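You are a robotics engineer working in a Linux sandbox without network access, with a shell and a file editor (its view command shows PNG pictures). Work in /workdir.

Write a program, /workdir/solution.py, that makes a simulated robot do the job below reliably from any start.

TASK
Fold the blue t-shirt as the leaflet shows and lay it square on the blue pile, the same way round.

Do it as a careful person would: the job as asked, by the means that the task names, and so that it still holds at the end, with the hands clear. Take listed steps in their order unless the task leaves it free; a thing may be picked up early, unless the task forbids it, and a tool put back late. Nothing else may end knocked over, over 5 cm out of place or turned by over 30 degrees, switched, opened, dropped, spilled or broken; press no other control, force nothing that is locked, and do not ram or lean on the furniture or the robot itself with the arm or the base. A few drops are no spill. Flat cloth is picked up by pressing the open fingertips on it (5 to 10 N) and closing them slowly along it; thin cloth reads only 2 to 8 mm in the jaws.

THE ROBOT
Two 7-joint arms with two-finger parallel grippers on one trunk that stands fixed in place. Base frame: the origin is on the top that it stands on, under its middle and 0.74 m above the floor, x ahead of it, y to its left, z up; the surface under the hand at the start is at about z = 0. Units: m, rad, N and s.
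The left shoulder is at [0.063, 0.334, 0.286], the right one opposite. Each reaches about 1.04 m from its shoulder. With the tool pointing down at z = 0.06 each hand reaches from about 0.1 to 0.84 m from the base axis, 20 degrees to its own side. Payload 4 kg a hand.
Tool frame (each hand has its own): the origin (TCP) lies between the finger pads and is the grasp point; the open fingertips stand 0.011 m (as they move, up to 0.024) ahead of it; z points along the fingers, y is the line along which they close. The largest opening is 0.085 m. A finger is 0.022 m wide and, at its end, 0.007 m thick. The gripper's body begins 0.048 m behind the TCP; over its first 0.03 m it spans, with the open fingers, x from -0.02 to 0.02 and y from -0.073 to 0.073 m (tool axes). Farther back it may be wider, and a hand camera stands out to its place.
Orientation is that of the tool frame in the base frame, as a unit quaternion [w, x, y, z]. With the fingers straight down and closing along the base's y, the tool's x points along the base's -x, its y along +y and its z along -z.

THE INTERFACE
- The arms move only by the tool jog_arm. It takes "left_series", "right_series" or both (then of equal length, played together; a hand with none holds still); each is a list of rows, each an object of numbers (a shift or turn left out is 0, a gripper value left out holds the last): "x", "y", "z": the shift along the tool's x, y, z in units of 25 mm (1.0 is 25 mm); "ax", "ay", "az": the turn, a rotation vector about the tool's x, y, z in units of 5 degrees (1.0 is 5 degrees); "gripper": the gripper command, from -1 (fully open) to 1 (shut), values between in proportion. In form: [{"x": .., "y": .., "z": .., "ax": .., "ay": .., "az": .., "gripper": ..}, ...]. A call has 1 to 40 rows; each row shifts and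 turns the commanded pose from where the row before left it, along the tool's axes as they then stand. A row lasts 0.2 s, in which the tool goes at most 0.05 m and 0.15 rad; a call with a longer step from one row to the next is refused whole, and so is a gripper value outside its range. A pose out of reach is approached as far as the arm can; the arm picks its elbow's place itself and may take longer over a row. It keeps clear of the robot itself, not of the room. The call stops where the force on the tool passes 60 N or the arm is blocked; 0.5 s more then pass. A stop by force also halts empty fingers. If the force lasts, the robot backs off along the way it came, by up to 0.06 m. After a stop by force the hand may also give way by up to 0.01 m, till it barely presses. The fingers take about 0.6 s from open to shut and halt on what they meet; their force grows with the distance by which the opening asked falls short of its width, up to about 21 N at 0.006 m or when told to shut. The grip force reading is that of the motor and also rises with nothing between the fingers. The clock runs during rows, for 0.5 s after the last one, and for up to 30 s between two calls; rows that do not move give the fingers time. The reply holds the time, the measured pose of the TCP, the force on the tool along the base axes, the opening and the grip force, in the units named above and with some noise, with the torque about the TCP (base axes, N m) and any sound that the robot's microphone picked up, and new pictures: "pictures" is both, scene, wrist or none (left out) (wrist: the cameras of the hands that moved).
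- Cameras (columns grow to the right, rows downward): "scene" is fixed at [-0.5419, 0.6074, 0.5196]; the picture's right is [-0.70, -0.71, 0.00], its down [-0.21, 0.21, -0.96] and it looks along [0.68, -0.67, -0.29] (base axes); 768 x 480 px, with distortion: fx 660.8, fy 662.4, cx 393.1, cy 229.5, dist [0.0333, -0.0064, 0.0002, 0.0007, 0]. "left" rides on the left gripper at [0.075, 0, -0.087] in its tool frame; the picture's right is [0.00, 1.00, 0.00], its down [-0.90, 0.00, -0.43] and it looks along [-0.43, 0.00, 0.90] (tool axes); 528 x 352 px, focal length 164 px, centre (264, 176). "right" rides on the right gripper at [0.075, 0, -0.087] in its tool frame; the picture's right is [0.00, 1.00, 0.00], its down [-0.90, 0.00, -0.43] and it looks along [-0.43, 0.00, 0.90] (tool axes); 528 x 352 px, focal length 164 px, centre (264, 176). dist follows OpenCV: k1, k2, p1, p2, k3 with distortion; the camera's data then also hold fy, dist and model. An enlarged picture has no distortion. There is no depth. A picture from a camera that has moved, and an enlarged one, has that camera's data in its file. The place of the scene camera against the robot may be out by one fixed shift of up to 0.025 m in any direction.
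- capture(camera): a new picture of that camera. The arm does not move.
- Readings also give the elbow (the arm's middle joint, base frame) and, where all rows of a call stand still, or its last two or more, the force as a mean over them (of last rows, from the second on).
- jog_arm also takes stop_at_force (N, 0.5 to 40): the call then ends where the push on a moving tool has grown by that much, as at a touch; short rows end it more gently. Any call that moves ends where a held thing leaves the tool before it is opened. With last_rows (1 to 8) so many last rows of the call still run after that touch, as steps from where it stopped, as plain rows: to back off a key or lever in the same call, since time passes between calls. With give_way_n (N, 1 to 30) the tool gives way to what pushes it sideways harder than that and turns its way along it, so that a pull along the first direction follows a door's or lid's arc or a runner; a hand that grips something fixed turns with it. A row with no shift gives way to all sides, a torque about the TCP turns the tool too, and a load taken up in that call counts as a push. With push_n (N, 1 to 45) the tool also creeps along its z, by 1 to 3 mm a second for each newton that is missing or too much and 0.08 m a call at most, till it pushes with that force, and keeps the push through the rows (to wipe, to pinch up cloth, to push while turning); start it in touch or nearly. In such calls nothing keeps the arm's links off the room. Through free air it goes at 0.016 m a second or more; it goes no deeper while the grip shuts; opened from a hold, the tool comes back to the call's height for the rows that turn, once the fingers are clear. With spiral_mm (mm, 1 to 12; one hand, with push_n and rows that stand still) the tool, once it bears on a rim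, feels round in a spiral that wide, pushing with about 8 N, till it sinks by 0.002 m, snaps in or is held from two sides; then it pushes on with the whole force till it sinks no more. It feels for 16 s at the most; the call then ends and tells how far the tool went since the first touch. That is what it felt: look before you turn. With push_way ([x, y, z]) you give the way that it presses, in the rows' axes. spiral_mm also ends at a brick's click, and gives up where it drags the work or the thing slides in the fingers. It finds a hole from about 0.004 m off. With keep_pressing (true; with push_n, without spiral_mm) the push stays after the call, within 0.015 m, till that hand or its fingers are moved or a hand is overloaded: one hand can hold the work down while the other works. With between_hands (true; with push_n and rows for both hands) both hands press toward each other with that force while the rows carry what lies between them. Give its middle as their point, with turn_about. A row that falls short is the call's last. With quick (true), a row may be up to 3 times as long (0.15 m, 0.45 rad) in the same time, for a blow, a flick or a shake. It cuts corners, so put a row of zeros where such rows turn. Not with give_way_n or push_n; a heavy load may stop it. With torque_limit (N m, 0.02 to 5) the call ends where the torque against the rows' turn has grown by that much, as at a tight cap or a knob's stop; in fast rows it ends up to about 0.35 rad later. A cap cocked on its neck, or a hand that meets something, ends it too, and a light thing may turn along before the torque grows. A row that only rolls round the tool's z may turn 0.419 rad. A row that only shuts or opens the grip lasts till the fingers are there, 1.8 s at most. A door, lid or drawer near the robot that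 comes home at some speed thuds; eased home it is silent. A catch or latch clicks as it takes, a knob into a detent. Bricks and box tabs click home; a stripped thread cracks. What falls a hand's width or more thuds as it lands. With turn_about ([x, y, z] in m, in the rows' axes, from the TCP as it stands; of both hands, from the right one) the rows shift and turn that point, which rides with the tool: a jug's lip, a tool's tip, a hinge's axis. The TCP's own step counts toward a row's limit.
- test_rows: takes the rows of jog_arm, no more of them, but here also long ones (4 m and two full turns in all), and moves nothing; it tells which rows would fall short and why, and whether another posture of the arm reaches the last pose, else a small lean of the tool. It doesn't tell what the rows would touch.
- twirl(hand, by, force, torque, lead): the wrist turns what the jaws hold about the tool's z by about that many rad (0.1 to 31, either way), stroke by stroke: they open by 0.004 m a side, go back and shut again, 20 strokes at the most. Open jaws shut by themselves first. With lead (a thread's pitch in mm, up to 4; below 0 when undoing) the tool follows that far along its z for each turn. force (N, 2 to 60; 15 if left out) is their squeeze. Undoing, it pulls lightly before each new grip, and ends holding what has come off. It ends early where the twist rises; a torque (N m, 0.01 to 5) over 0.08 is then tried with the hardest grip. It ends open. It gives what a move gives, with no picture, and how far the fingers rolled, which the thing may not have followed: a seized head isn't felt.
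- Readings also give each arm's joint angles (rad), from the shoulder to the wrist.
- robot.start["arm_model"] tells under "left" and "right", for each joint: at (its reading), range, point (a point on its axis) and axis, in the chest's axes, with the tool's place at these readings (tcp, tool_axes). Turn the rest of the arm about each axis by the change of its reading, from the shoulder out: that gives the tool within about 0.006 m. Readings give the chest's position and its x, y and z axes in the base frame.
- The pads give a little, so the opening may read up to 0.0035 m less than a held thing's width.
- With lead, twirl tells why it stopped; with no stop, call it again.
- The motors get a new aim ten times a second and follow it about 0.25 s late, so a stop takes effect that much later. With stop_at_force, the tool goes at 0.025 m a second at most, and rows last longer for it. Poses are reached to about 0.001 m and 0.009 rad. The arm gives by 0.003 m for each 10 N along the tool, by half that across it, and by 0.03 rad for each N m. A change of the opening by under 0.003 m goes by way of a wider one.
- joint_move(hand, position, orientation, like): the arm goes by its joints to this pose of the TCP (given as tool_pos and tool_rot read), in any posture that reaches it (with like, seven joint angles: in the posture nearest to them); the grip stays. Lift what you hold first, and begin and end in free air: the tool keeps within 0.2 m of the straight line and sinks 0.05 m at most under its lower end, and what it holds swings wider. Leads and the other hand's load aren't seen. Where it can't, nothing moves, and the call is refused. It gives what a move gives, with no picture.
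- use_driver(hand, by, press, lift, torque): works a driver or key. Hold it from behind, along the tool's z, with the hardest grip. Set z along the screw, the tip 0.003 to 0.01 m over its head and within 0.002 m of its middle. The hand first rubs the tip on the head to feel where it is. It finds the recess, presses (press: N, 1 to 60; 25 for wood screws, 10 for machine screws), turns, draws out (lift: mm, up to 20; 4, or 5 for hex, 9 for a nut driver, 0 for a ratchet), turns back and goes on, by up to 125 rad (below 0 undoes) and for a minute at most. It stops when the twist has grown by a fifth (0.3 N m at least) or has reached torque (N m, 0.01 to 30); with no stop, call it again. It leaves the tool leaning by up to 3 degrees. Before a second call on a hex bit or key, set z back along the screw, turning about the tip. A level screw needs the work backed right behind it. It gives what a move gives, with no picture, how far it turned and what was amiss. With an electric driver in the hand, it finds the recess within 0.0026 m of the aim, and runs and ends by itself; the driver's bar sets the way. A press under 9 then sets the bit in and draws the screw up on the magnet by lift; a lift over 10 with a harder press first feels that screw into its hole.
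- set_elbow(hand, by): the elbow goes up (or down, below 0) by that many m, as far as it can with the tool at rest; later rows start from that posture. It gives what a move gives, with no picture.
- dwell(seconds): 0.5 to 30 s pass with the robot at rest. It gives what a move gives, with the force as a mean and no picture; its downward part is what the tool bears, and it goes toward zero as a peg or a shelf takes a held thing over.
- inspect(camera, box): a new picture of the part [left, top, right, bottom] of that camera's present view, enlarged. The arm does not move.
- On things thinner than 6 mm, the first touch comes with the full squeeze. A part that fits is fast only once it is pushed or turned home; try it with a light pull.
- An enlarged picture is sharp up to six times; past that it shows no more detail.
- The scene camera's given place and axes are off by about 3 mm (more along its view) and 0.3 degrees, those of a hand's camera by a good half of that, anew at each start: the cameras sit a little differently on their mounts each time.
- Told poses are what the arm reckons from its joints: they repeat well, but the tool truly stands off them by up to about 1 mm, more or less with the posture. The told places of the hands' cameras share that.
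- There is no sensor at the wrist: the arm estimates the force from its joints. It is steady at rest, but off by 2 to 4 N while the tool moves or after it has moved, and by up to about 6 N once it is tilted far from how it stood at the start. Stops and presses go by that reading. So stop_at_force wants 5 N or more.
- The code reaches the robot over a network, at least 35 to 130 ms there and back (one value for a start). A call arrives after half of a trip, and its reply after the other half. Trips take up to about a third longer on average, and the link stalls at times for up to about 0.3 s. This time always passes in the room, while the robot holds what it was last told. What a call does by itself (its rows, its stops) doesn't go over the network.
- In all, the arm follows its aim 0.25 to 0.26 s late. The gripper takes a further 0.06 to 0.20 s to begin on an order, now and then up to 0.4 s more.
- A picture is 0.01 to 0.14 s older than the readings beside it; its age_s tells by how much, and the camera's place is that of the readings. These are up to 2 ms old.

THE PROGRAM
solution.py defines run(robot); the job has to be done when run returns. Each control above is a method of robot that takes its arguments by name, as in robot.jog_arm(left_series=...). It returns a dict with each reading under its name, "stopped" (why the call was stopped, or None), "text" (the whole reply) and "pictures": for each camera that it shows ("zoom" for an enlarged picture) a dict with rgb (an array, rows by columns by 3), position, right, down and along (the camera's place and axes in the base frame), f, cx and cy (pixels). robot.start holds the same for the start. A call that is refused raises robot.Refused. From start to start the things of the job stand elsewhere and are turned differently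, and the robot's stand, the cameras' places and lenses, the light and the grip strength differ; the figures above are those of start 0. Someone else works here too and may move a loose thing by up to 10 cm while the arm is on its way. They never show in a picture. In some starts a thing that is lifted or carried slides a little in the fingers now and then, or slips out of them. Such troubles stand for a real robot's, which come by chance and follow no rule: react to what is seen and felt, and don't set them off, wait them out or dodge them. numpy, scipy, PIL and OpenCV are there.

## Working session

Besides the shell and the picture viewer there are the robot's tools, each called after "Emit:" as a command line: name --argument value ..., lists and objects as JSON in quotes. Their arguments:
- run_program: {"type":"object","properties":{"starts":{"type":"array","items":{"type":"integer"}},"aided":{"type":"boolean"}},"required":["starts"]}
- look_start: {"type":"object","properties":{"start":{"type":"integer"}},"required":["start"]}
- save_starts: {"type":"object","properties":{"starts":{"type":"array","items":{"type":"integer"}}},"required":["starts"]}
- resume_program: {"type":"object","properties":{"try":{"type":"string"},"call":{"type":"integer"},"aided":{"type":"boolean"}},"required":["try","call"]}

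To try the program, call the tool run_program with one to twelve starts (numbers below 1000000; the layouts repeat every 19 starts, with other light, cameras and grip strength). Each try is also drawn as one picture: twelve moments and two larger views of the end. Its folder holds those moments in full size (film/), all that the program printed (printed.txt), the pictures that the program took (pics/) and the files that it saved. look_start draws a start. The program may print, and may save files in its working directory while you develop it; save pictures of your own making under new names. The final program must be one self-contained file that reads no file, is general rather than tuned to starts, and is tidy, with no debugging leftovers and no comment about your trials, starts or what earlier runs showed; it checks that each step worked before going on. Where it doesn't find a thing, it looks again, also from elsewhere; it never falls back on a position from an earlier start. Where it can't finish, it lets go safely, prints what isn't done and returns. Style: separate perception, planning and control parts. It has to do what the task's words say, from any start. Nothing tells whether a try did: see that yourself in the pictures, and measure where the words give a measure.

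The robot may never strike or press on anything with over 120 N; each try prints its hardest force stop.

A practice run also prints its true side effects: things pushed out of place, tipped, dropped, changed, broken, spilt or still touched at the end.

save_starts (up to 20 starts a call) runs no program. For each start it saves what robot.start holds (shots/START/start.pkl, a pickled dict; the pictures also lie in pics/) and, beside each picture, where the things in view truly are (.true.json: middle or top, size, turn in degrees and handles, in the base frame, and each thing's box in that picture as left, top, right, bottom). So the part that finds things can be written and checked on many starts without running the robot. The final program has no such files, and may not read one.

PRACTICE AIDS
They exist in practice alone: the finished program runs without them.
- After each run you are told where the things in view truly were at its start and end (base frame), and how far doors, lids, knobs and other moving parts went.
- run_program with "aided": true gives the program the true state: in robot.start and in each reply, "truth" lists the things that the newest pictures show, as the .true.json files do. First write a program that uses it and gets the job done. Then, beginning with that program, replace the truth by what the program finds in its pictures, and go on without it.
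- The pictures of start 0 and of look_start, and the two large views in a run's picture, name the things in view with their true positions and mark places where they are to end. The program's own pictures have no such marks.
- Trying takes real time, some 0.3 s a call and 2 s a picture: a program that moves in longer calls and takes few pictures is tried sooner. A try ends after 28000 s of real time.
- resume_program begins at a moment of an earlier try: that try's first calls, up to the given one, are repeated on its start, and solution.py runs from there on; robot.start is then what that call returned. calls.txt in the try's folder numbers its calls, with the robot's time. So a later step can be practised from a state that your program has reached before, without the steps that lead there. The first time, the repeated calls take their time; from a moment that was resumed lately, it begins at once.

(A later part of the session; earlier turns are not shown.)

```bash
cd /workdir && cat src/c_arms.py
```

```text
# ======================================================================================================================
# Planning: the arms and the room
# ======================================================================================================================

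TIP = .024
FINGER_WIDTH, FINGER_THICKNESS = .022, .007
# Spheres that cover a hand and its wrist: x, y, z in the tool frame, and the radius.
HAND_SPHERES = np.array([
    (0, 0, .005, .018), (0, .025, -.03, .022), (0, -.025, -.03, .022), (0, .048, -.068, .022), (0, -.048, -.068, .022),
    (0, 0, -.11, .045), (.08, 0, -.102, .025), (-.035, 0, -.106, .027), (.058, .026, -.156, .024),
    (.058, -.026, -.156, .024), (0, 0, -.16, .04), (0, 0, -.21, .04), (0, 0, -.26, .045), (0, 0, -.31, .058)])
# Spheres that cover an arm: their shares of the shoulder, the elbow and the wrist, the offset along the elbow's axis, the radius.
LINK_SPHERES = np.array([
    (.6, .4, 0, 0, .053), (.5, .5, 0, 0, .05), (.38, .62, 0, 0, .05), (.26, .74, 0, 0, .053), (.14, .86, 0, 0, .06),
    (0, 1, 0, .033, .057), (0, 1, 0, -.033, .057), (0, .84, .16, 0, .061), (0, .7, .3, 0, .055), (0, .56, .44, 0, .05),
    (0, .42, .58, 0, .047), (0, .28, .72, 0, .046), (0, .14, .86, 0, .048)])
RADII = np.r_[HAND_SPHERES[:, 3], LINK_SPHERES[:, 4]]
# The robot picks its elbow's place itself, so the links may stray this far from their planned places.
STRAY = np.r_[np.zeros(len(HAND_SPHERES)), .025 * LINK_SPHERES[:, 1]]
# Nearer than this to a joint's stop, the robot swings its elbow away.
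JOINT_MARGINS = np.array([.35, .15, .35, .08, .35, .1, .35])
COLUMNS = np.array([(.06, .33), (.06, -.33)])
# The robot's fixed parts as capsules (end, end, radius): the mast with its foot, bracket and head, and the arms' columns.
TRUNK = [((0, 0, 0), (0, 0, .06), .038), ((.045, 0, .1), (-.12, 0, .1), .022), ((-.005, 0, .13), (-.26, 0, .8), .033),
         ((-.12, 0, .8), (-.27, 0, .8), .07), *[((x, y, 0), (x, y, .2), .05) for x, y in COLUMNS.tolist()],
         *[((x, y, .25), (x, y, .295), .072) for x, y in COLUMNS.tolist()]]
# Where the hands wait. From there the left camera overlooks the table in front of the robot.
REST = {'left': (np.array([.32, -.045, .48]), tool_frame(0.)),
        'right': (np.array([.34, -.52, .45]), tool_frame(0., (-10 * DEG, 0.)))}


def about(axis, angle):
    return turn(np.asarray(angle)[..., None] * np.asarray(axis, float))


class Arm:
    """Kinematics of one arm, for whole batches of postures."""

    def __init__(self, model, chest, chest_axes):
        chest_axes = np.array(chest_axes)
        self.at = np.array(model['at'])
        self.low, self.high = np.array(model['range']).T
        points = np.array(chest) + np.array(model['point'] + [model['tcp']]) @ chest_axes
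        self.base, self.links = points[0], np.diff(points, axis=0)
        self.axes = unit(np.array(model['axis']) @ chest_axes)
        self.tool = Rotation.from_matrix((np.array(model['tool_axes']) @ chest_axes).T).as_matrix()
        self.skews = np.array([np.cross(np.eye(3), axis) for axis in self.axes])
        joints, axes, self.upright_tool = (part[0] for part in self.frames(np.zeros((1, 7))))
        self.signs = np.sign(axes.sum(1))
        self.shoulder = raised(self.base, joints[1, 2])
        self.upper, self.fore, self.hand = np.diff(joints[[1, 3, 5, 7], 2])

    def frames(self, q):
        """The joints' places followed by the TCP, the joints' axes, and the tool's rotation."""
        change = (q - self.at)[:, :, None, None]
        turns = np.eye(3) + np.sin(change) * self.skews + (1 - np.cos(change)) * (self.skews @ self.skews)
        joints, axes = np.empty((len(q), 8, 3)), np.empty((len(q), 7, 3))
        joints[:, 0], rotation = self.base, np.eye(3)
        for i in range(7):
            rotation = rotation @ turns[:, i]
            axes[:, i] = rotation @ self.axes[i]
            joints[:, i + 1] = joints[:, i] + rotation @ self.links[i]
        return joints, axes, rotation @ self.tool

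    def pose(self, q):
        joints, _, rotation = self.frames(q[None])
        return joints[0, 7], rotation[0]

    def step(self, q, position, rotation):
        """The least joint motion toward a pose, as the robot itself takes it."""
        joints, axes, now = self.frames(q)
        spin = rotation @ now.swapaxes(1, 2)
        spin = (spin - spin.swapaxes(1, 2))[:, [2, 0, 1], [1, 2, 0]] / 2
        error = np.concatenate([position - joints[:, 7], .3 * spin], 1)
        jacobian = np.concatenate([np.cross(axes, joints[:, 7:] - joints[:, :7]), .3 * axes], 2)
        weights = np.linalg.solve(jacobian.swapaxes(1, 2) @ jacobian + 2e-4 * np.eye(6), error[..., None])
        change = (jacobian @ weights)[..., 0]
        return q + change / np.maximum(np.abs(change).max(1, keepdims=True) / .5, 1)

    def stretch(self, position, rotation):
        """The distance from the shoulder to the wrist, as a share of the straight arm."""
        return length(position - self.hand * rotation[..., 2] - self.shoulder) / (self.upper + self.fore)

    def within_reach(self, position, rotation):
        """The pose's position, drawn toward the shoulder where the arm is too short for it."""
        line = position - self.hand * rotation[..., 2] - self.shoulder
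        return position - line * np.maximum(1 - .992 / self.stretch(position, rotation), 0)[..., None]

    def posture(self, position, rotation, swivel):
        """Joint angles for poses, with the elbow swung by `swivel` from its highest place."""
        position = self.within_reach(position, rotation)
        line = position - self.hand * rotation[..., 2] - self.shoulder
        reach, line = length(line)[:, None], unit(line)
        side = unit(np.cross(UP, line))
        out = np.cos(swivel)[:, None] * np.cross(line, side) + np.sin(swivel)[:, None] * side
        foot = (reach ** 2 + self.upper ** 2 - self.fore ** 2) / (2 * reach)
        upper = foot * line + np.sqrt(np.maximum(self.upper ** 2 - foot ** 2, 1e-6)) * out
        fore = unit(reach * line - upper)
        upper = unit(upper)
        hinge = unit(np.cross(upper, fore))
        upper_frame = np.stack([np.cross(hinge, upper), hinge, upper], -1)
        fore_frame = np.stack([np.cross(hinge, fore), hinge, fore], -1)
        q = np.column_stack([*self.ball_angles(upper_frame, 2), np.arccos((upper * fore).sum(1)),
                             *self.ball_angles(fore_frame.swapaxes(1, 2) @ rotation @ self.upright_tool.T, 0)])
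        q = q * self.signs
        for _ in range(2):
            q = self.step(q, position, rotation)
        return q

    @staticmethod
    def ball_angles(rotation, small):
        """The z-y-z angles of rotations, on the branch that keeps the angle numbered `small` away from its stops."""
        first, last = bearing(rotation[:, :, 2]), bearing(rotation[:, 2] * (-1, 1, 1))
        angles = np.array([first, np.arccos(np.clip(rotation[:, 2, 2], -1, 1)), last])
        other = np.array([wrap(first + math.pi), -angles[1], wrap(last + math.pi)])
        return np.where(np.abs(angles[small]) > 2.4, other, angles)

    def spheres(self, q):
        joints, axes, rotation = self.frames(q.reshape(-1, 7))
        hand = joints[:, 7:] + HAND_SPHERES[:, :3] @ rotation.swapaxes(1, 2)
        centres = np.concatenate([hand, LINK_SPHERES[:, :4] @ np.hstack([joints[:, [1, 3, 5]], axes[:, 3:4]])], 1)
        return centres.reshape(q.shape[:-1] + (-1, 3)).astype(np.float32)

    def room_in_joints(self, q):
        return np.minimum(q - self.low, self.high - q)


def outside(*faces):
    """The signed distance from a box-like body, given the signed distances from its faces."""
    faces = np.stack(np.broadcast_arrays(*faces))
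    return np.sqrt((np.maximum(faces, 0) ** 2).sum(0)) + np.minimum(faces.max(0), 0)


def between(first, second):
    """The least gap between the spheres of two arms."""
    squares = (first ** 2).sum(-1)[..., None] + (second ** 2).sum(-1)[..., None, :] - 2 * first @ second.swapaxes(-1, -2)
    return (np.sqrt(np.maximum(squares, 0)) - (RADII[:, None] + RADII).astype(np.float32)).min((-1, -2))


@dataclass
class Room:
    """What stands round the work. A wall is its outward normal and its distance from the origin."""
    walls: list = field(default_factory=list)
    leaflet: Frame = None
    pile: 'Pile' = None

    def distances(self, points):
        """The distance of the points from each obstacle, with the obstacles along the first axis."""
        x, y, z = (np.ascontiguousarray(points[..., k]) for k in range(3))
        found = []
        for start, end, radius in TRUNK:
            dx, dy, dz = x - start[0], y - start[1], z - start[2]
            run, rise = end[0] - start[0], end[2] - start[2]
            share = np.clip((dx * run + dz * rise) / (run ** 2 + rise ** 2), 0, 1)
            found.append(np.sqrt((dx - share * run) ** 2 + dy ** 2 + (dz - share * rise) ** 2) - radius)
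        found = [np.min(found, 0)] + [offset - x * normal[0] - y * normal[1] for normal, offset in self.walls]
        if self.leaflet:
            depth, width, height = LEAFLET_SIZE
            back, side = np.moveaxis(self.leaflet.local(points), -1, 0)
            front = z * math.sin(LEAFLET_LEAN) - back * math.cos(LEAFLET_LEAN)
            found.append(outside(np.maximum(front, back - depth), np.abs(side) - width / 2, z - height))
        if self.pile:
            sides = np.abs(self.pile.frame.local(points)) - self.pile.size / 2 - .005
            found.append(outside(sides[..., 0], sides[..., 1], z - self.pile.top))
        return np.array(found)

    def free_table(self, points):
        """How far points of the table are from what stands on it, and from where it may end by the robot's feet."""
        normal = self.walls[0][0]
        return np.min([self.distances(raised(points, .02)).min(0), points @ normal - (COLUMNS @ normal).min() + .04,
                       points[..., 0] + .02], 0)

    def gaps(self, centres):
        """The least gap between an arm's spheres and each obstacle, the table last."""
        gaps = self.distances(centres) - RADII
        gaps[1:] -= STRAY
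        if self.pile:
            gaps[-1, ..., 0] += .015
        table = centres[..., 1:, 2] - RADII[1:] + .012
        return np.concatenate([gaps.min(-1), table.min(-1)[None]])


class Roadmap:
    """Free postures of one arm, to be joined by straight lines of its joints. The first is its start, the second its goal."""
    CLEARANCE = .03

    def __init__(self, arm, room, known, count, random):
        self.arm, self.room = arm, room
        first, second = known[random.integers(len(known), size=(2, 8 * count))]
        share = random.uniform(-1, .8, (len(first), 1)) + random.normal(0, .2, first.shape)
        vias, spread = first + np.clip(share, 0, 1) * (second - first), random.uniform(.03, .2, (len(first), 1))
        joints, _, rotation = arm.frames(vias)
        position = joints[:, 7] + spread * random.normal(.7 * UP, 1, (len(vias), 3))
        rotation = turn(1.5 * spread * random.normal(0, 1, (len(vias), 3))) @ rotation
        vias += 2 * spread * random.normal(0, 1, vias.shape)
        for _ in range(3):
            vias = arm.step(vias, arm.within_reach(position, rotation), rotation)
        vias = np.clip(np.vstack([known[2:], vias]), arm.low + JOINT_MARGINS, arm.high - JOINT_MARGINS)
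        self.postures = np.vstack([known[:2], vias[(self.gaps(arm.spheres(vias)) > self.CLEARANCE).all(0)][:count]])
        self.centres = arm.spheres(self.postures)
        self.costs = length((self.postures[:, None] - self.postures) * (1, 1, 1, 1, 1, 1, .6))
        self.costs += .5 * (self.costs > 0)
        self.lines_from = functools.cache(lambda number: self.lines(number, slice(None), 8))

    def gaps(self, centres):
        return np.concatenate([self.room.gaps(centres), [centres[..., 0, 2] - .08]])

    def stays_clear(self, gaps):
        """Whether gaps along lines stay wide, or at least about as wide as at the lines' ends."""
        return gaps.min(-1) >= np.minimum(gaps[..., [0, -1]].min(-1) - .003, self.CLEARANCE - .005)

    def lines(self, first, others, count):
        """The arm's spheres along the lines from one posture to others, and which of the lines stay clear of the room."""
        centres = self.arm.spheres(np.linspace(self.postures[first], self.postures[others], count, axis=-2))
        return centres, self.stays_clear(self.gaps(centres)).all(0)

    def passable(self, lines, other_arm):
        centres, clear = lines
        return clear & self.stays_clear(between(centres, other_arm))


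def find_route(maps):
    """Moves of one arm at a time that take both from their starts to their goals; None if none are found soon."""
    apart = between(maps[0].centres[:, None], maps[1].centres)
    closeness = np.where(apart < min(.04, apart[0, 0], apart[1, 1]), np.inf, np.maximum(.05 - apart, 0) / .015)
    closeness[1, 1] = 0
    queue, routes = [(0., 0., (0, 0), None, None)], {}
    while queue and (1, 1) not in routes and len(routes) < 400:
        _, cost, state, before, k = heapq.heappop(queue)
        if state in routes or before and not maps[k].passable(maps[k].lines(before[k], state[k], 50),
                                                              maps[1 - k].centres[state[1 - k]]):
            continue
        routes[state] = routes[before] + [(HANDS[k], maps[k].postures[state[k]])] if before else []
        for k, own in enumerate(maps):
            for number in np.flatnonzero(own.passable(own.lines_from(state[k]), maps[1 - k].centres[state[1 - k]])):
                after = (state[0], number) if k else (number, state[1])
                spent = cost + own.costs[state[k], number] + closeness[after]
                if after not in routes and spent < np.inf:
                    ahead = maps[0].costs[after[0], 1] + maps[1].costs[after[1], 1]
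                    heapq.heappush(queue, (spent + 1.5 * ahead, spent, after, state, k))
    return routes.get((1, 1))
```

```bash
cd /workdir && sed -n 1,260p src/d_strokes.py
```

```text
# ======================================================================================================================
# Planning: strokes
# ======================================================================================================================

APPROACH = .115
MARGIN = .02
SAFE_STRAIN = .75


@dataclass
class Pinch:
    """A hold on an edge of the cloth. One finger pins it, `bite` inside the edge; the other sweeps in from `clear` outside.

    `thickness` is that of the pressed cloth and `floor` the height of what it lies on. `run` is the way along the edge that
    ends up pointing to the other hand.
    """
    edge: np.ndarray
    inward: np.ndarray
    bite: float = .022
    clear: float = .006
    thickness: float = .002
    floor: float = 0.
    run: np.ndarray = None

    @property
    def gap(self):
        return self.bite + self.clear

    @property
    def held(self):
        """The place of the cloth that ends up at the shut fingertips."""
        return self.edge + self.inward * self.bite

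    @property
    def height(self):
        return self.floor + .7 * self.thickness

    @property
    def lean(self):
        """The lean of the wrist that sets the outer finger on the floor while the inner one is on the cloth."""
        return -self.inward * self.thickness / (self.gap + FINGER_THICKNESS)


@dataclass
class Track:
    """The way of one hand's shut fingertips, with the hand's turn since the pinch and the lean of its wrist."""
    tips: np.ndarray
    turned: np.ndarray
    lean: np.ndarray


class Stroke:
    """One move of the cloth with one hand or both, from the pinches to the release.

    `tracks` gives the ideal tracks for a batch of settings. `starts` are settings to begin the search from, and `scales`
    tell how far a setting may stray for one unit of cost. `play` tells the same, in degrees, for the hand at the pinch, on
    the way and at the release: its yaw, its lean along the fingers' width and its lean along their closing line. The fingers
    let go by `opening` and go on by `parting` as they draw back. With `widest`, the hands find their span by feel.
    """
    pinches = ()
    starts = np.zeros((1, 0))
    scales = np.zeros(0)
    play = ((8, 10, 1.5), (8, 15, 20), (6, 12, 10))
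    phases = ()
    speed = .15
    opening = .05
    parting = 0.
    widest = None

    def tracks(self, settings):
        raise NotImplementedError

    def faults(self, settings, tracks, room):
        """What speaks against the settings for the cloth's sake."""
        return np.zeros((len(settings), 0))


@dataclass
class Plan:
    """For each hand: its pinch, its first posture and its poses. These run from over the pinch to clear of the cloth."""
    stroke: Stroke
    settings: np.ndarray
    pinches: dict
    postures: dict
    poses: dict
    cost: float
    strain: float
    mode: np.ndarray
    freedom: np.ndarray

    @property
    def safe(self):
        return self.strain < SAFE_STRAIN

    @property
    def price(self):
        return self.cost + 30 * self.strain + 200 * (not self.safe)


class Planner:
    """Bends a stroke's ideal tracks as little as it can till both arms can follow them freely."""
    PER_HAND = 10
    # For each round of the search: how many options stay in it, and how hard strains count.
    ROUNDS = ((24, .7), (16, .7), (12, .7), (10, 1.5), (8, 1.5), (6, 1.5), (6, 3), (5, 3), (4, 3), (4, 6), (3, 6), (2, 6), (2, 6), (1, 6))

    def __init__(self, arms, room):
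        self.arms, self.room, self.stiffness = arms, room, 1.
        self.random = np.random.default_rng(0)

    def plan(self, stroke, begun=None):
        """The best plan of a few searches. With the plan `begun`, the hands keep the hold that they took in it."""
        plans = []
        for scatter in (0., .8, 1.3):
            plans.append(self.search(stroke, begun, scatter))
            if plans[-1].price < 50:
                break
        return min(plans, key=lambda plan: plan.price)

    def search(self, stroke, begun=None, scatter=0.):
        """Tries both ways to share the pinches and both sides for each camera, and refines the most promising."""
        options = list(itertools.product(stroke.starts, itertools.product((0, 1), repeat=3)))
        free = np.ones(2 * self.PER_HAND + len(stroke.scales))
        if begun:
            options = [(begun.settings - begun.freedom[2 * self.PER_HAND:] * stroke.scales, begun.mode)]
            free[:4] = free[self.PER_HAND:self.PER_HAND + 4] = 0
        starts, modes = np.array([start for start, _ in options]), np.array([mode for _, mode in options])
        x = free * self.random.normal(0, scatter, (len(modes), len(free))) + (begun.freedom if begun else 0.)
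        self.stiffness = self.ROUNDS[0][1]
        costs = (self.judge(stroke, starts, modes, x)[0] ** 2).sum(1)
        for staying, self.stiffness in self.ROUNDS:
            best = np.argsort(costs)[:staying]
            starts, modes, x = starts[best], modes[best], x[best]
            x, costs = self.improve(stroke, starts, modes, x, free)
        best = [np.argmin(costs)]
        _, strain, settings, poses, postures = self.judge(stroke, starts[best], modes[best], x[best])
        log('plan', type(stroke).__name__, '%.1f %.2f' % (costs.min(), strain.max()))  #D
        return Plan(stroke, settings[0], dict(zip(HANDS[::1 - 2 * modes[best[0], 0]], stroke.pinches)),
                    {hand: postures[hand][0] for hand in HANDS},
                    {hand: list(zip(poses[hand][0][0], poses[hand][1][0])) for hand in HANDS},
                    costs.min(), strain.max(), modes[best[0]], x[best[0]])

    def improve(self, stroke, starts, modes, x, free):
        """One Levenberg-Marquardt step for every option."""
        def residuals(trials):
            repeats = trials.shape[1]
            found = self.judge(stroke, starts.repeat(repeats, 0), modes.repeat(repeats, 0), trials.reshape(-1, size))[0]
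            return found.reshape(len(x), repeats, -1)

        size, nudge = x.shape[1], .02
        found = residuals(x[:, None] + nudge * np.eye(size + 1, size, -1))
        slopes = np.clip((found[:, 1:] - found[:, :1]) / nudge, -200, 200) * free[:, None]
        normal, gradient = slopes @ slopes.swapaxes(1, 2), slopes @ found[:, 0, :, None]
        steps = [np.zeros_like(x)]
        for damping, share in ((0, 1), (0, .5), (0, .15), (5, 1), (40, 1), (400, 1), (4000, 1)):
            step = -np.linalg.solve(normal + np.diag(damping + 1 - free), gradient)[..., 0]
            steps.append(share * step / np.maximum(np.abs(step).max(1, keepdims=True) / 1.5, 1))
        trials = x[:, None] + np.stack(steps, 1)
        costs = (residuals(trials) ** 2).sum(2)
        return trials[np.arange(len(x)), costs.argmin(1)], costs.min(1)

    def judge(self, stroke, starts, modes, x):
        """Residuals of a batch of candidates. A strain of 1 stands for a touch or a joint at its stop."""
        settings = starts + x[:, 2 * self.PER_HAND:] * stroke.scales
        tracks = stroke.tracks(settings)
        poses, firsts = {}, {}
        for k, hand in enumerate(HANDS):
            own = x[:, k * self.PER_HAND:(k + 1) * self.PER_HAND]
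            idle, role = np.divmod(modes[:, 0] ^ k, len(tracks))
            position, rotation = poses[hand] = self.hand_poses(stroke, tracks, role, modes[:, 1 + k], own[:, 1:])
            position[idle > 0], rotation[idle > 0] = REST[hand]
            firsts[hand] = self.arms[hand].posture(position[:, 0], rotation[:, 0], .6 * own[:, 0])
        postures, strains = self.follow(firsts, poses)
        crossed = np.maximum(poses['right'][0][:, [0, -1], 1] - poses['left'][0][:, [0, -1], 1], 0) / .1
        residuals = np.hstack([x, self.stiffness * strains.reshape(len(x), -1), crossed,
                               stroke.faults(settings, tracks, self.room)])
        return residuals, strains, settings, poses, postures

    def follow(self, firsts, poses):
        """The postures in which the arms follow batches of poses, and the strains on the way."""
        postures, centres, strains = {}, {}, []
        for hand in HANDS:
            arm, (position, rotation) = self.arms[hand], poses[hand]
            aim, q = arm.within_reach(position, rotation), [firsts[hand]]
            for t in range(1, aim.shape[1]):
                nearer = (q[-1] + arm.step(q[-1], aim[:, t], rotation[:, t])) / 2
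                for _ in range(2):
                    nearer = arm.step(nearer, aim[:, t], rotation[:, t])
                q.append(nearer)
            q = postures[hand] = np.stack(q, 1)
            centres[hand] = arm.spheres(q)
            strains += [*(1 - self.room.gaps(centres[hand]) / MARGIN), (arm.stretch(position, rotation) - .982) / .02,
                        *np.moveaxis(1 - arm.room_in_joints(q) / JOINT_MARGINS, -1, 0)]
        strains.append(1 - between(centres['left'], centres['right']) / MARGIN)
        return postures, np.maximum(np.stack(strains, 1), 0)

    def is_free(self, postures, paths):
        """Whether the hands can go from these postures through these lists of poses; a hand without one stays."""
        count, poses = max(map(len, paths.values())), {}
        for hand in HANDS:
            now = self.arms[hand].pose(postures[hand])
            poses[hand] = [np.array(part)[None] for part in zip(now, *paths.get(hand, [now] * count))]
        strains = self.follow({hand: postures[hand][None] for hand in HANDS}, poses)[1]
        return bool(np.all(strains <= np.maximum(strains[..., :1] + .1, 1.1)))

    @staticmethod
    def hand_poses(stroke, tracks, role, camera_side, freedom):
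        """TCP positions and rotations of the hand that takes the pinch numbered `role`."""
        def own(name, *shape):
            both = [np.broadcast_to(getattr(track, name), (len(role), len(stroke.phases)) + shape) for track in tracks]
            return np.stack(both)[role, np.arange(len(role))]

        blend = np.maximum(1 - np.abs(np.array(stroke.phases)[:, None] - np.arange(3)), 0)
        knots = freedom.reshape(-1, 3, 3) * np.array(stroke.play) * DEG
        knots[:, 1:, 0] += knots[:, :1, 0]
        extra = blend @ knots
        first = np.array([bearing(pinch.inward) for pinch in stroke.pinches])[role] + math.pi * (camera_side - .5)
        yaw = first[:, None] + own('turned') + extra[..., 0]
        side = heading(yaw)
        lean = own('lean', 2) + blend[:, :1] * np.array([pinch.lean for pinch in stroke.pinches])[role, None]
        rotation = tool_frame(yaw, lean + extra[..., 1:2] * side + extra[..., 2:] * left_of(side))
        corner = FINGER_WIDTH / 2 * np.abs(rotation[..., 2, :1])
        position = own('tips', 3) - TIP * rotation[..., 2] + UP * corner
        over = position[:, :1] - APPROACH * rotation[:, :1, :, 2]
        off = position[:, -1:] - .04 * rotation[:, -1:, :, 2] + raised(stroke.parting * unit(np.diff(own('tips', 3)[:, -2:, :2], axis=1)), 0.)
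        rotation = rotation[:, [0, *range(len(stroke.phases)), -1, -1]]
        return np.concatenate([over, position, off, off - .06 * rotation[:, -1:, :, 2] + .01 * UP], 1), rotation


class Fold(Stroke):
    """Carries an edge over a crease. `crease` has its first axis pointing the way that the edge goes."""

    def __init__(self, pinches, crease, lean, landing, pull):
        self.pinches = pinches
        share = np.linspace(0, 1, 9)
        self.phases = 2 * share
        self.ideal = []
        middle = np.mean([crease.local(pinch.held)[1] for pinch in pinches])
        for pinch in pinches:
            radius, side = crease.local(pinch.held) * (-1, 1)
            ahead, arch = -radius * np.cos(math.pi * share), np.sin(math.pi * share)
            height = pinch.height + (landing - pinch.height) * share + min(radius + .006, .78 * radius + .018) * arch
            side = side + np.sign(side - middle) * pull * np.minimum(4 * share, 1)
            self.ideal.append(Track(raised(crease.world(np.stack([ahead, side], -1)), height), 0 * share,
                                    lean * share[:, None] * crease.along))

    def tracks(self, settings):
        return self.ideal


class Drag(Stroke):
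    """Draws the cloth along by an edge, as from the frame `source` to the frame `target`."""
    speed = .08
    opening = .04
    parting = .015

    def __init__(self, pinches, source, target):
        self.pinches, self.phases = pinches, np.linspace(0, 2, 5)
        share = np.array([0, .1, .5, .8, 1])
        self.ideal = []
        for pinch in pinches:
```

```bash
cd /workdir && sed -n 260,520p src/d_strokes.py
```

```text
        for pinch in pinches:
            way = target.world(source.local(pinch.held)) - pinch.held
            tips = raised(pinch.held + share[:, None] * way, pinch.height + .008 * np.sign(share))
            self.ideal.append(Track(tips, share * wrap(target.angle - source.angle), -40 * DEG * share[:, None] * pinch.inward))

    def tracks(self, settings):
        return self.ideal


class Lay(Stroke):
    """Lifts the cloth by two pinches till it hangs free, and draws it down flat with the hands going ahead of it.

    The settings are where the middle between the hands ends, how far the line between them turns, the way of the hands (1 to
    the left of the line from the first pinch to the second, -1 to its right), the detour that they make in carrying, how far
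    the cloth slides once it has touched down, and how far each wrist leans ahead at the end.
    """
    RISE, CARRY, SINK = 4, 8, 7
    play = ((10, 10, 2), (20, 25, 30), (12, 18, 2))
    speed = .22
    parting = .02
    drop, floor, slide, lean, landing = SHIRT_LENGTH, 0., .08, 25 * DEG, .012
    footprint = None

    def __init__(self, pinches, span, end, ways, scales):
        self.pinches, self.span = pinches, span
        self.goal = end
        self.line = bearing(pinches[1].held - pinches[0].held)
        starts = [[0, 0, wrap(end.angle - way * math.pi / 2 - self.line) + round_trip, way, 0, 0, self.slide, self.lean, self.lean]
                  for way in ways for round_trip in (0, -2 * math.pi, 2 * math.pi)]
        self.starts = np.array([start for start in starts if abs(start[2]) < 240 * DEG])
        self.scales = np.r_[scales, 0, .12, .12, .025, .3, .3]
        self.phases = np.r_[np.linspace(0, 1, self.RISE + 1), np.ones(self.CARRY), np.linspace(1, 2, self.SINK + 1)[1:]]

    def end(self, settings):
        return Frame(self.goal.world(settings[..., None, :2]), (self.line + settings[..., 2] + settings[..., 3] * math.pi / 2)[..., None])

    def descent(self):
        """Marks of the way down: the step, the way still to go, the height, and the shares of the slide and the span."""
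        return [(0, self.drop + .02, self.drop + .02, 1, 1), (1, self.drop - .045, self.drop - .03, 1, 1),
                (self.SINK - 1, .04, self.landing + .008, 0, 1), (self.SINK, 0, self.landing, 0, .97)]

    def tracks(self, settings):
        def ramp(before, count):
            return np.clip((np.arange(len(self.phases)) - before) / count, 0, 1)

        rise, carry, sink = ramp(0, self.RISE), ramp(self.RISE - 1, self.CARRY), ramp(self.RISE + self.CARRY, self.SINK)
        first, second = self.pinches[0].held, self.pinches[1].held
        end = self.end(settings)
        steps, *columns = np.array(self.descent()).T
        behind, height, sliding, taut = (np.interp(sink * self.SINK, steps, column) for column in columns)
        behind, height = behind + settings[:, 6:7] * sliding, self.floor + height
        height = self.pinches[0].height * (1 - rise) + height * rise
        middle = (first + second) / 2 * (1 - carry[:, None]) + (end.origin - behind[..., None] * end.along) * carry[:, None]
        middle = middle + settings[:, None, 4:6] * np.sin(math.pi * carry)[:, None]
        turned = settings[:, 2:3] * carry
        spread = ramp(self.RISE + self.CARRY - 1, 1) if self.widest else rise
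        span = length(second - first) * (1 - spread) + self.span * spread * taut
        ahead = heading(self.line + turned + settings[:, 3:4] * math.pi / 2)
        tracks = []
        for pinch, sign, lean in zip(self.pinches, (-1, 1), settings.T[7:, :, None]):
            twist = 0 if pinch.run is None else wrap(bearing(sign * (first - second)) - bearing(pinch.run))
            trailing = np.maximum(-lean, 0) * sink
            tips = raised(middle + sign * span[:, None] / 2 * heading(self.line + turned) - .02 * trailing[..., None] * ahead,
                          height + .035 * trailing)
            tracks.append(Track(tips, turned + twist * rise, (15 * DEG * (rise - sink) + lean * sink)[..., None] * ahead))
        return tracks

    def faults(self, settings, tracks, room):
        """The cloth has to hang clear of everything, in front of the robot, and to come down on free table."""
        first, second = (track.tips[:, self.RISE:] for track in tracks)
        top = np.linspace(first, second, 5, axis=-2)
        hanging = top[:, :self.CARRY + 1, ::2] - self.drop * UP
        faults = [(.02 - room.distances(hanging).min(0)) / .04, (.06 - top[..., 0].min(-1)) / .02,
                  (.1 - length(top[..., None, :2] - COLUMNS).min((-1, -2))) / .015]
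        if self.footprint is not None:
            faults.append((.015 - room.free_table(self.end(settings).world(self.footprint))) / .015)
        return np.maximum(np.hstack([fault.reshape(len(settings), -1) for fault in faults]), 0)


class Shake(Lay):
    """Lays crumpled cloth out near `place` by two of its tips; the hands find by feel how far apart they can go."""
    play = ((25, 14, 4), (35, 25, 35), (25, 20, 2))
    drop, landing, widest = .41, .02, .45

    def __init__(self, tips, place, span=.3):
        pinches = [Pinch(*tip, bite=.028, thickness=.003) for tip in tips]
        span = max(length(tips[0][0] - tips[1][0]), span)
        self.footprint = np.array([(-back * self.drop, side * (span + back * .12)) for back in np.linspace(0, 1, 6)
                                   for side in np.linspace(-.5, .5, 5)])
        super().__init__(pinches, span, Frame(place.world((self.drop, 0)), place.angle), (1, -1), (.04, .04, .3))


class HemLay(Lay):
    """Lays the shirt face down on `place` by the corners of its hem, or only somewhere near if it need not be `exact`."""
    drop, widest = SHIRT_LENGTH - .019, HEM_WIDTH - .025

    def __init__(self, frame, corners, face_up, place, edge=None, exact=True):
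        pinches = []
        for side, corner in zip((-1, 1), corners):
            spot = corner - (.016 if exact else .045) * side * frame.across
            pinches.append(Pinch(edge(spot, -frame.along) if edge else spot, frame.along, run=-side * frame.across))
        if not exact:
            self.widest, self.footprint = self.widest - .058, (.02, 0) - SHIRT_SPOTS
        super().__init__(pinches, self.widest, Frame(place.world((.02, 0)), place.angle + math.pi), (-1 if face_up else 1,),
                         (.006, .006, .03) if exact else (.04, .04, .3))


class TurnOver(Lay):
    """Lays the folded shirt on the pile by its crease. A wrist that cannot get ahead of its fingers there trails behind."""
    BITE, SPAN = .025, .12
    slide, lean, opening = .03, 35 * DEG, .04

    def __init__(self, packet, pile, edge=None):
        frame, half = packet.frame, packet.size[0] / 2
        pinches = [Pinch(edge(spot, -frame.along) if edge else spot, frame.along, self.BITE, .008, .003)
                   for spot in frame.world([(-half, -self.SPAN / 2), (-half, self.SPAN / 2)])]
        self.drop, self.floor = 2 * half - self.BITE + .005, pile.top
        end = Frame(pile.frame.world((self.BITE - half - .008, 0)), pile.frame.angle + math.pi)
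        super().__init__(pinches, 1.03 * self.SPAN, end, (-1,), (.02, .003, .015))
        ways = [(0, 1, 1)] + [(short, *leans) for short in (0, -.04) for leans in ((-1.2, 1), (1, -1.2))]
        self.starts = np.array([(short, *start[1:7], *self.lean * np.array(leans)) for start in self.starts for short, *leans in ways])

    def descent(self):
        """The shirt is let down beside the pile and drawn in over its edge, which smooths the hanging layers shut."""
        return [(0, self.drop + .03, self.drop + .02, 1, 1), (1, self.drop + .015, self.drop - .04, 1, 1),
                (2, self.drop - .02, self.drop - .075, 0, 1), (self.SINK - 2, .085, self.landing + .018, 0, 1),
                (self.SINK, 0, self.landing, 0, .99)]

    def faults(self, settings, tracks, room):
        return np.hstack([super().faults(settings, tracks, room), 5 * np.tanh(settings[:, :1] / .015), 4 * np.minimum(settings[:, 7:], 0)])


# ======================================================================================================================
# Planning: the leaflet's steps as strokes
# ======================================================================================================================

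def side_fold(frame, long, side, edge=None):
    """Folds in the side toward `side` of the frame's second axis. `edge` finds the cloth's edge; without it, it is ideal."""
    outward = side * frame.across
    spots = frame.world([(.025, side * .15), (long - .085, side * .17)])
    pinches = [Pinch(edge(spot, outward) if edge else spot, -outward) for spot in spots]
    return Fold(pinches, Frame(frame.world((0, side * HALF_WIDTH)), bearing(-outward)), 25 * DEG, .012, .004)


def tuck(frame, s, w):
    """Folds in what sticks out to (s, w). A sleeve that lay under the body sticks out a little and turns about its seam."""
    side, out = np.sign(w), abs(w) - HALF_WIDTH
    pinch = Pinch(frame.world((s, w)), -side * frame.across, min(out, .022))
    crease = .05 if s > .2 and out < .055 else min(HALF_WIDTH, abs(w) - pinch.bite - .01)
    return Fold([pinch], Frame(frame.world((s, side * crease)), bearing(pinch.inward)), 25 * DEG, .02, 0.)


def hem_fold(frame, long, edge=None):
    """Folds the hem up till it is just short of the collar."""
    spots = frame.world([(0, -.068), (0, .068)])
    pinches = [Pinch(edge(spot, -frame.along) if edge else spot, frame.along, thickness=.003) for spot in spots]
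    return Fold(pinches, Frame(frame.world(((long - .016) / 2, 0)), frame.angle), 35 * DEG, .022, .004)


def square_up(frame, packet, pile):
    """Draws the folded shirt square on the pile, by the point of its crease from which the rest trails to its place.

    None if that would take a push.
    """
    half, shift = packet.size[0] / 2, frame.local(pile.frame.origin)
    gyration = length(packet.size) ** 2 / 14
    aside = (-half * shift[1] - gyration * wrap(pile.frame.angle - frame.angle)) / min(shift[0], -.006)
    spot = -half, np.clip(aside, -.06, .06)
    if frame.local(pile.frame.world(spot))[0] > -half - .006:
        return None
    return Drag([Pinch(frame.world(spot), frame.along, .022, .012, .003, pile.top + .005)], frame, pile.frame)


def plan_shake(planner, cloth, stage):
    """A plan to take the cloth by two tips far apart; of open cloth, by two that lie along one side."""
    def worth(pair):
        across = Frame(pair[0][0], bearing(pair[1][0] - pair[0][0])).local(cloth.outline)[:, 1]
        return length(pair[0][0] - pair[1][0]) - 1.5 * (cloth.area > .06) * min(across.max(), -across.min())

    tips = [tip for tip in cloth.tips() if planner.room.distances(raised(tip[0], .06)).min() > .035]
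    plans = []
    for pair in sorted(itertools.combinations(tips, 2), key=worth, reverse=True)[:20]:
        plan = planner.plan(Shake(pair, stage))
        if plan.price < 180:
            plans.append((plan.price - 2000 * worth(pair), len(plans), plan))
            if plan.price < 70 or len(plans) > 3:
                break
    return min(plans)[2] if plans else None


def plan_spread(planner, shirt, stage, place, by_shoulders):
    """The next plan toward the flat shirt: by its shoulders or its hem if they show and can be reached, else by two tips."""
    frame, cloth, strokes = shirt.frame, shirt.cloth, []
    if shirt.hem_shows:
        shoulders = [(cloth.edge(frame.world((shirt.length - .03, w)), frame.along), -frame.along) for w in (-.115, .115)]
        strokes = [Shake(shoulders, goal, .25) for goal in (place, stage) if by_shoulders]
        strokes += [HemLay(frame, shirt.hem_corners, shirt.face_up, place, cloth.edge, exact) for exact in (True, False)]
    return next((plan for plan in map(planner.plan, strokes) if plan.price < 110), None) or plan_shake(planner, cloth, stage)


def roomiest_place(room, angle, spots):
    """The frame, turned by `angle`, in which the spread shirt and hands at `spots` on both its sides have the most room."""
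    x, y = np.meshgrid(np.arange(.1, .45, .01), np.arange(-.25, .25, .01))
    frames = Frame(np.stack([x.ravel(), y.ravel()], -1)[:, None] - SHIRT_LENGTH / 2 * heading(angle), angle)
    pinches = frames.world([(s, sign * w) for sign in (-1, 1) for s, w in spots])
    cloth = np.maximum(.02 - room.free_table(frames.world(SHIRT_SPOTS)), 0) / np.where(np.abs(SHIRT_SPOTS[:, 1]) > .18, .025, .01)
    hands = np.maximum(.1 - room.distances(raised(pinches, .1)).min(0), 0) / .04
    cramped = np.maximum(.27 - length(pinches[:, :, None] - COLUMNS).min(-1), 0) / .06
    costs = (cloth ** 2).sum(1) + (hands ** 2 + cramped ** 2).sum(1) * 4 / len(spots)
    return Frame(frames.origin[costs.argmin(), 0], angle), costs.min()


def cheapest_place(planner, angles, spots, strokes):
    """Of the roomiest places at these angles, the one whose `strokes` suit the arms best."""
    places = []
    for place, price in sorted((roomiest_place(planner.room, angle, spots) for angle in angles), key=lambda found: found[1])[:10]:
        for stroke in strokes(place):
            if not places or price < min(places)[0]:
                price += planner.search(stroke).price
        places.append((price, len(places), place))
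        log('place', round(place.angle / DEG), place.world((.216, 0)), price)  #D
    return min(places)[2]


def ideal_hem_lay(source, face_up, place):
    return HemLay(source, source.world([(0, -HEM_WIDTH / 2), (0, HEM_WIDTH / 2)]), face_up, place)


def choose_place(planner):
    """Where to spread the shirt so that all of its folds and the way to the pile suit the arms."""
    def strokes(place):
        packet = Pile(Frame(place.world((SHIRT_LENGTH - pile.size[0] / 2, 0)), place.angle), pile.size, 0.)
        return (side_fold(place, SHIRT_LENGTH, -1), side_fold(place, SHIRT_LENGTH, 1), hem_fold(place, SHIRT_LENGTH),
                TurnOver(packet, pile), ideal_hem_lay(place, False, place))

    pile = planner.room.pile
    spots = (.02, .14), (.31, .19), (.41, .07), (0, .07)
    return cheapest_place(planner, pile.frame.angle + np.arange(140, 321, 10) * DEG, spots, strokes)


def choose_stage(planner, cloth, place):
    """Where to shake the shirt out so that it can be laid from there on its place, whichever face comes up."""
    def strokes(stage):
        return Shake(tips, stage), ideal_hem_lay(stage, True, place), ideal_hem_lay(stage, False, place)

    tips = max(itertools.combinations(cloth.tips(), 2), key=lambda pair: length(pair[0][0] - pair[1][0]))
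    return cheapest_place(planner, np.arange(0, 360, 20) * DEG, ((0, .14), (.41, .15)), strokes)
```

```bash
cd /workdir && cat src/e_control.py
```

```text
# ======================================================================================================================
# Control
# ======================================================================================================================

WIDEST = .085
ROW_TIME, ROW_SHIFT, ROW_TURN = .2, .025, 5 * DEG


class Trouble(Exception):
    """A step did not work as it should."""


class Missed(Trouble):
    """The hands did not get hold of the cloth, which lies as it was."""


def tip_ahead(gap):
    """How far the fingertips stand ahead of the TCP; they swing back on their links as they open."""
    return TIP - .05715 * (.9947 - math.sqrt(1 - (gap / .1143 - .103) ** 2))


class Body:
    """The robot's arms, fingers and cameras."""

    def __init__(self, robot):
        self.robot, self.reading = robot, robot.start
        self.arms = {hand: Arm(robot.start['arm_model'][hand], robot.start['chest position'], robot.start['chest axes'])
                     for hand in HANDS}
        self.room = Room()
        self.planner = Planner(self.arms, self.room)
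        self.aims = {hand: self.pose(hand) for hand in HANDS}
        self.gaps = {hand: self.gap(hand) for hand in HANDS}
        self.mounts = {hand: self.mount(hand, robot.start['pictures'][hand]) for hand in HANDS}

    def pose(self, hand):
        quaternion = np.roll(self.reading[hand + '_tool_rot'], -1)
        return np.array(self.reading[hand + '_tool_pos']), Rotation.from_quat(quaternion).as_matrix()

    def gap(self, hand):
        return self.reading[hand + '_finger_gap']

    def postures(self):
        return {hand: np.array(self.reading[hand + '_joint angles']) for hand in HANDS}

    def picture(self, hand, box=None):
        reply = self.robot.capture(camera=hand) if box is None else self.robot.inspect(camera=hand, box=box)
        return next(iter(reply['pictures'].values()))

    def close_up(self, hand, point, reach):
        """An enlarged picture of what lies within about `reach` of a point."""
        mount, (position, rotation) = self.mounts[hand], self.pose(hand)
        camera = dict(mount, **{name: rotation @ mount[name] for name in ('right', 'down', 'along')},
                      position=position + rotation @ mount['position'])
        pixels = project(camera, point + reach * raised(heading(np.arange(12) * 30 * DEG), 0.))
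        whole = np.array(mount['rgb'].shape[1::-1])
        size = whole * min((np.ptp(pixels, axis=0) / whole).max(), 1)
        corner = np.clip((pixels.min(0) + pixels.max(0) - size) / 2, 0, whole - size)
        return self.picture(hand, np.r_[corner, corner + size].astype(int).tolist())

    def mount(self, hand, picture):
        """A picture's camera data in the axes of its hand."""
        position, rotation = self.pose(hand)
        return dict(picture, **{name: picture[name] @ rotation for name in ('right', 'down', 'along')},
                    position=(picture['position'] - position) @ rotation)

    def play(self, paths, speed=.15, gaps=None):
        """Moves the hands together through lists of poses; on the way their fingers go to `gaps`.

        Tells how many of the poses are behind them: they halt early where one falls short or loses its hold.
        """
        rows = {hand: [] for hand in paths}
        for poses in zip(*paths.values()):
            legs = [(position - self.aims[hand][0], Rotation.from_matrix(self.aims[hand][1].T @ rotation).as_rotvec())
                    for hand, (position, rotation) in zip(paths, poses)]
            count = max(math.ceil(max(length(shift) / (speed * ROW_TIME), length(spin) / .14, 1)) for shift, spin in legs)
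            for hand, pose, (shift, spin) in zip(paths, poses, legs):
                for k in range(count):
                    axes = self.aims[hand][1] @ turn(spin * k / count)
                    row = np.r_[shift @ axes / ROW_SHIFT, spin / ROW_TURN] / count
                    rows[hand].append(dict(zip(('x', 'y', 'z', 'ax', 'ay', 'az'), row.tolist())))
                self.aims[hand] = pose
        for hand, gap in (gaps or {}).items():
            for row, opening in zip(rows[hand], np.linspace(self.gaps[hand], gap, len(rows[hand]) + 1)[1:]):
                row['gripper'] = float(np.clip(1 - 2 * opening / WIDEST, -1, 1))
            self.gaps[hand] = gap
        for first in range(0, max(map(len, rows.values())), 40):
            self.reading = self.robot.jog_arm(**{hand + '_series': rows[hand][first:first + 40] for hand in rows})
            stopped = self.reading['stopped']
            if stopped or 'out of reach' in self.reading['text']:
                self.aims.update({hand: self.pose(hand) for hand in rows})
                if stopped and 'left the tool' not in stopped:
                    raise Trouble(stopped)
                return 1 + int(np.argmin(sum(length([position for position, _ in path] - self.aims[hand][0])
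                                             for hand, path in paths.items())))
        return max(map(len, paths.values()))

    def set_fingers(self, gaps):
        self.play({hand: [self.aims[hand]] for hand in gaps}, gaps=gaps)

    def joint_move(self, hand, posture):
        """Tells whether the robot took the arm to this posture."""
        position, rotation = self.arms[hand].pose(posture)
        try:
            self.reading = self.robot.joint_move(hand=hand, position=position.tolist(), like=posture.tolist(),
                                                 orientation=np.roll(Rotation.from_matrix(rotation).as_quat(), 1).tolist())
        except self.robot.Refused:
            return False
        self.aims[hand] = self.pose(hand)
        if self.reading['stopped']:
            raise Trouble(self.reading['stopped'])
        return True

    def swing(self, hand, posture):
        """Takes an arm to a posture by its joints. Where the robot will not do that so near to itself, the arm is jogged."""
        way = np.linspace(self.postures()[hand], posture, 17)[1:]
        while len(way):
            counts = {math.ceil(share * len(way)) for share in (1, .75, .5)}
            done = next((count for count in sorted(counts, reverse=True) if self.joint_move(hand, way[count - 1])), 0)
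            if not done:
                done, path = 4, {hand: [self.arms[hand].pose(q) for q in way[:4]]}
                if not self.planner.is_free(self.postures(), path):
                    raise Trouble(f'the {hand} arm has no free way')
                self.play(path)
            way = way[done:]

    def route(self, goals):
        postures, resting, random = self.postures(), self.reaching(REST), np.random.default_rng(0)
        for hand, arm in self.arms.items():
            if (length(arm.spheres(goals[hand]) - arm.spheres(postures[hand])) - STRAY).max() < .01:
                goals = dict(goals, **{hand: postures[hand]})
        for count in (60, 100, 200, 300, 300):
            maps = [Roadmap(self.arms[hand], self.room, np.array([postures[hand], goals[hand], resting[hand]]), count, random)
                    for hand in HANDS]
            if route := find_route(maps):
                return route
        raise Trouble('the arms have no free way')

    def travel(self, goals):
        """Takes the empty hands to postures, one arm at a time."""
        route = self.route(goals)
        log('travel', [hand[0] for hand, _ in route])  #D
        for hand, posture in route:
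            if np.abs(posture - self.postures()[hand]).max() > .01:
                self.swing(hand, posture)

    def reaching(self, poses):
        return {hand: self.arms[hand].posture(position[None], rotation[None], np.zeros(1))[0]
                for hand, (position, rotation) in poses.items()}

    def rest(self):
        self.travel(self.reaching(REST))
        if min(self.gaps.values()) < .08:
            self.set_fingers(dict.fromkeys(HANDS, WIDEST))


class Handler:
    """Plays planned strokes."""

    def __init__(self, body):
        self.body, self.planner = body, body.planner
        self.misses = 0

    def perform(self, plan, cloth=None):
        """Plays a plan. If a hand loses the cloth or an arm strays on the way, the cloth is put back where it came from."""
        if not plan or not plan.safe:
            raise Trouble('the arms have no room for the next move')
        log('PLAN', type(plan.stroke).__name__, 'cost %.1f strain %.2f' % (plan.cost, plan.strain), plan.mode, plan.settings, [[round(math.degrees(math.acos(-plan.poses[h][i][1][2, 2]))) for i in (1, len(plan.poses[h]) // 2, -2)] for h in HANDS])  #D
        self.take_hold(plan, cloth)
        stroke, at, last = plan.stroke, 1, len(plan.poses['left']) - 3
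        if stroke.widest:
            at = self.follow(plan, at, Lay.RISE + Lay.CARRY, True)
            if self.holds(plan):
                stroke.span = self.feel_span(plan)
                plan = self.planner.plan(stroke, plan)
        at = self.follow(plan, at, last, True)
        keep('held', pics=[self.body.picture(hand) for hand in plan.pinches])  #D
        if at < last:
            trouble = Trouble('an arm has strayed from its way' if self.holds(plan) else 'the cloth has slipped from the fingers')
            self.release(plan, self.follow(plan, at, 1), 0)
            raise trouble
        self.release(plan, last, last + 2)

    def take_hold(self, plan, cloth):
        """Pinches as planned, after a last look from close by at the edges of `cloth`. After a miss it presses harder."""
        body = self.body
        shifts = dict.fromkeys(plan.pinches, 0.)

        def pose(hand, back=0., shut=0.):
            pinch, (position, rotation) = plan.pinches[hand], plan.poses[hand][1]
            gap = pinch.gap - shut
            offset = raised((shifts[hand] - gap / 2) * pinch.inward, tip_ahead(gap) - TIP - .001 * min(self.misses, 2))
            return position + offset - back * rotation[:, 2], rotation

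        body.travel({hand: plan.postures[hand][0] for hand in HANDS})
        body.play({hand: [pose(hand, .055)] for hand in shifts}, gaps={hand: pinch.gap for hand, pinch in plan.pinches.items()})
        for hand, pinch in plan.pinches.items():
            keep('hover', pic=body.picture(hand), point=pinch.held, inward=pinch.inward, gap=pinch.gap)  #D
            shifts[hand] = edge_shift(body.picture(hand), cloth, pinch.edge, pinch.inward) if cloth else 0.
            if shifts[hand] is None:
                raise Missed('the shirt has moved')
        body.play({hand: [pose(hand, back) for back in (.03, .012, .004, 0)] for hand in shifts}, .2)
        sweeps = {hand: pinch.gap - .007 for hand, pinch in plan.pinches.items()}
        shares = np.linspace(0, 1, int(min(sweeps.values()) / .0034) + 1)[1:]
        body.play({hand: [pose(hand, 0., share * sweeps[hand]) for share in shares] for hand in shifts},
                  gaps=dict.fromkeys(shifts, .007))
        body.set_fingers(dict.fromkeys(shifts, 0.))
        self.misses = self.misses + 1 if min(map(body.gap, shifts)) < .0013 else 0
        if self.misses:
            raise Missed('a pinch came up empty')

    def holds(self, plan):
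        return min(map(self.body.gap, plan.pinches)) > .0007

    def follow(self, plan, at, goal, holding=False):
        """Goes through a plan's poses in short legs, each checked from the postures that the arms have truly taken.

        Gives the number of the pose at which the hands end.
        """
        body, way = self.body, 1 if goal > at else -1
        while at != goal and (self.holds(plan) or not holding):
            paths = {hand: [plan.poses[hand][k] for k in range(at + way, goal + way, way)[:8]] for hand in plan.pinches}
            log('dev', *[np.abs(body.postures()[h] - plan.postures[h][at]).max() for h in HANDS])  #D
            if not self.planner.is_free(body.postures(), paths):
                log('REPOSTURE')  #D
                for hand in paths:
                    body.joint_move(hand, plan.postures[hand][at])
                if not self.planner.is_free(body.postures(), paths):
                    break
            at += way * body.play(paths, plan.stroke.speed)
        return at

    def feel_span(self, plan):
        """Moves the hands apart till the cloth pulls on them. Gives the span at which it is just taut."""
        body, pulls = self.body, []
        while True:
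            tips = [body.aims[hand][0] + TIP * body.aims[hand][1][:, 2] for hand in HANDS]
            span, line = length(tips[0] - tips[1]), unit(tips[0] - tips[1])
            step = min(.022, plan.stroke.widest - span)
            paths = {hand: [(body.aims[hand][0] + sign * step / 2 * line, body.aims[hand][1])]
                     for hand, sign in zip(HANDS, (1, -1))}
            if step < .003 or len(pulls) > 20 or not self.holds(plan) or not self.planner.is_free(body.postures(), paths):
                return span
            body.play(paths)
            pulls.append(np.subtract(body.reading['right_wrist_force'], body.reading['left_wrist_force']) @ line / 2)
            log('pull', span + step, pulls[-1])  #D
            if pulls[-1] > min(min(pulls), 2.) + 3.:
                return span + step - .028

    def release(self, plan, at, goal):
        self.body.set_fingers(dict.fromkeys(plan.pinches, plan.stroke.opening))
        if self.follow(plan, at, goal) != goal:
            self.let_go()

    def let_go(self):
        """Opens the fingers and draws back any hand that is down at the work."""
        body = self.body
        body.set_fingers(dict.fromkeys(HANDS, .04))
        for hand, (position, rotation) in list(body.aims.items()):
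            paths = [{hand: [(position + shift, rotation)]} for shift in (-.08 * rotation[:, 2], .08 * UP, .04 * UP)]
            paths = [path for path in paths if position[2] < .16 and self.planner.is_free(body.postures(), path)]
            if paths:
                body.play(paths[0])
```

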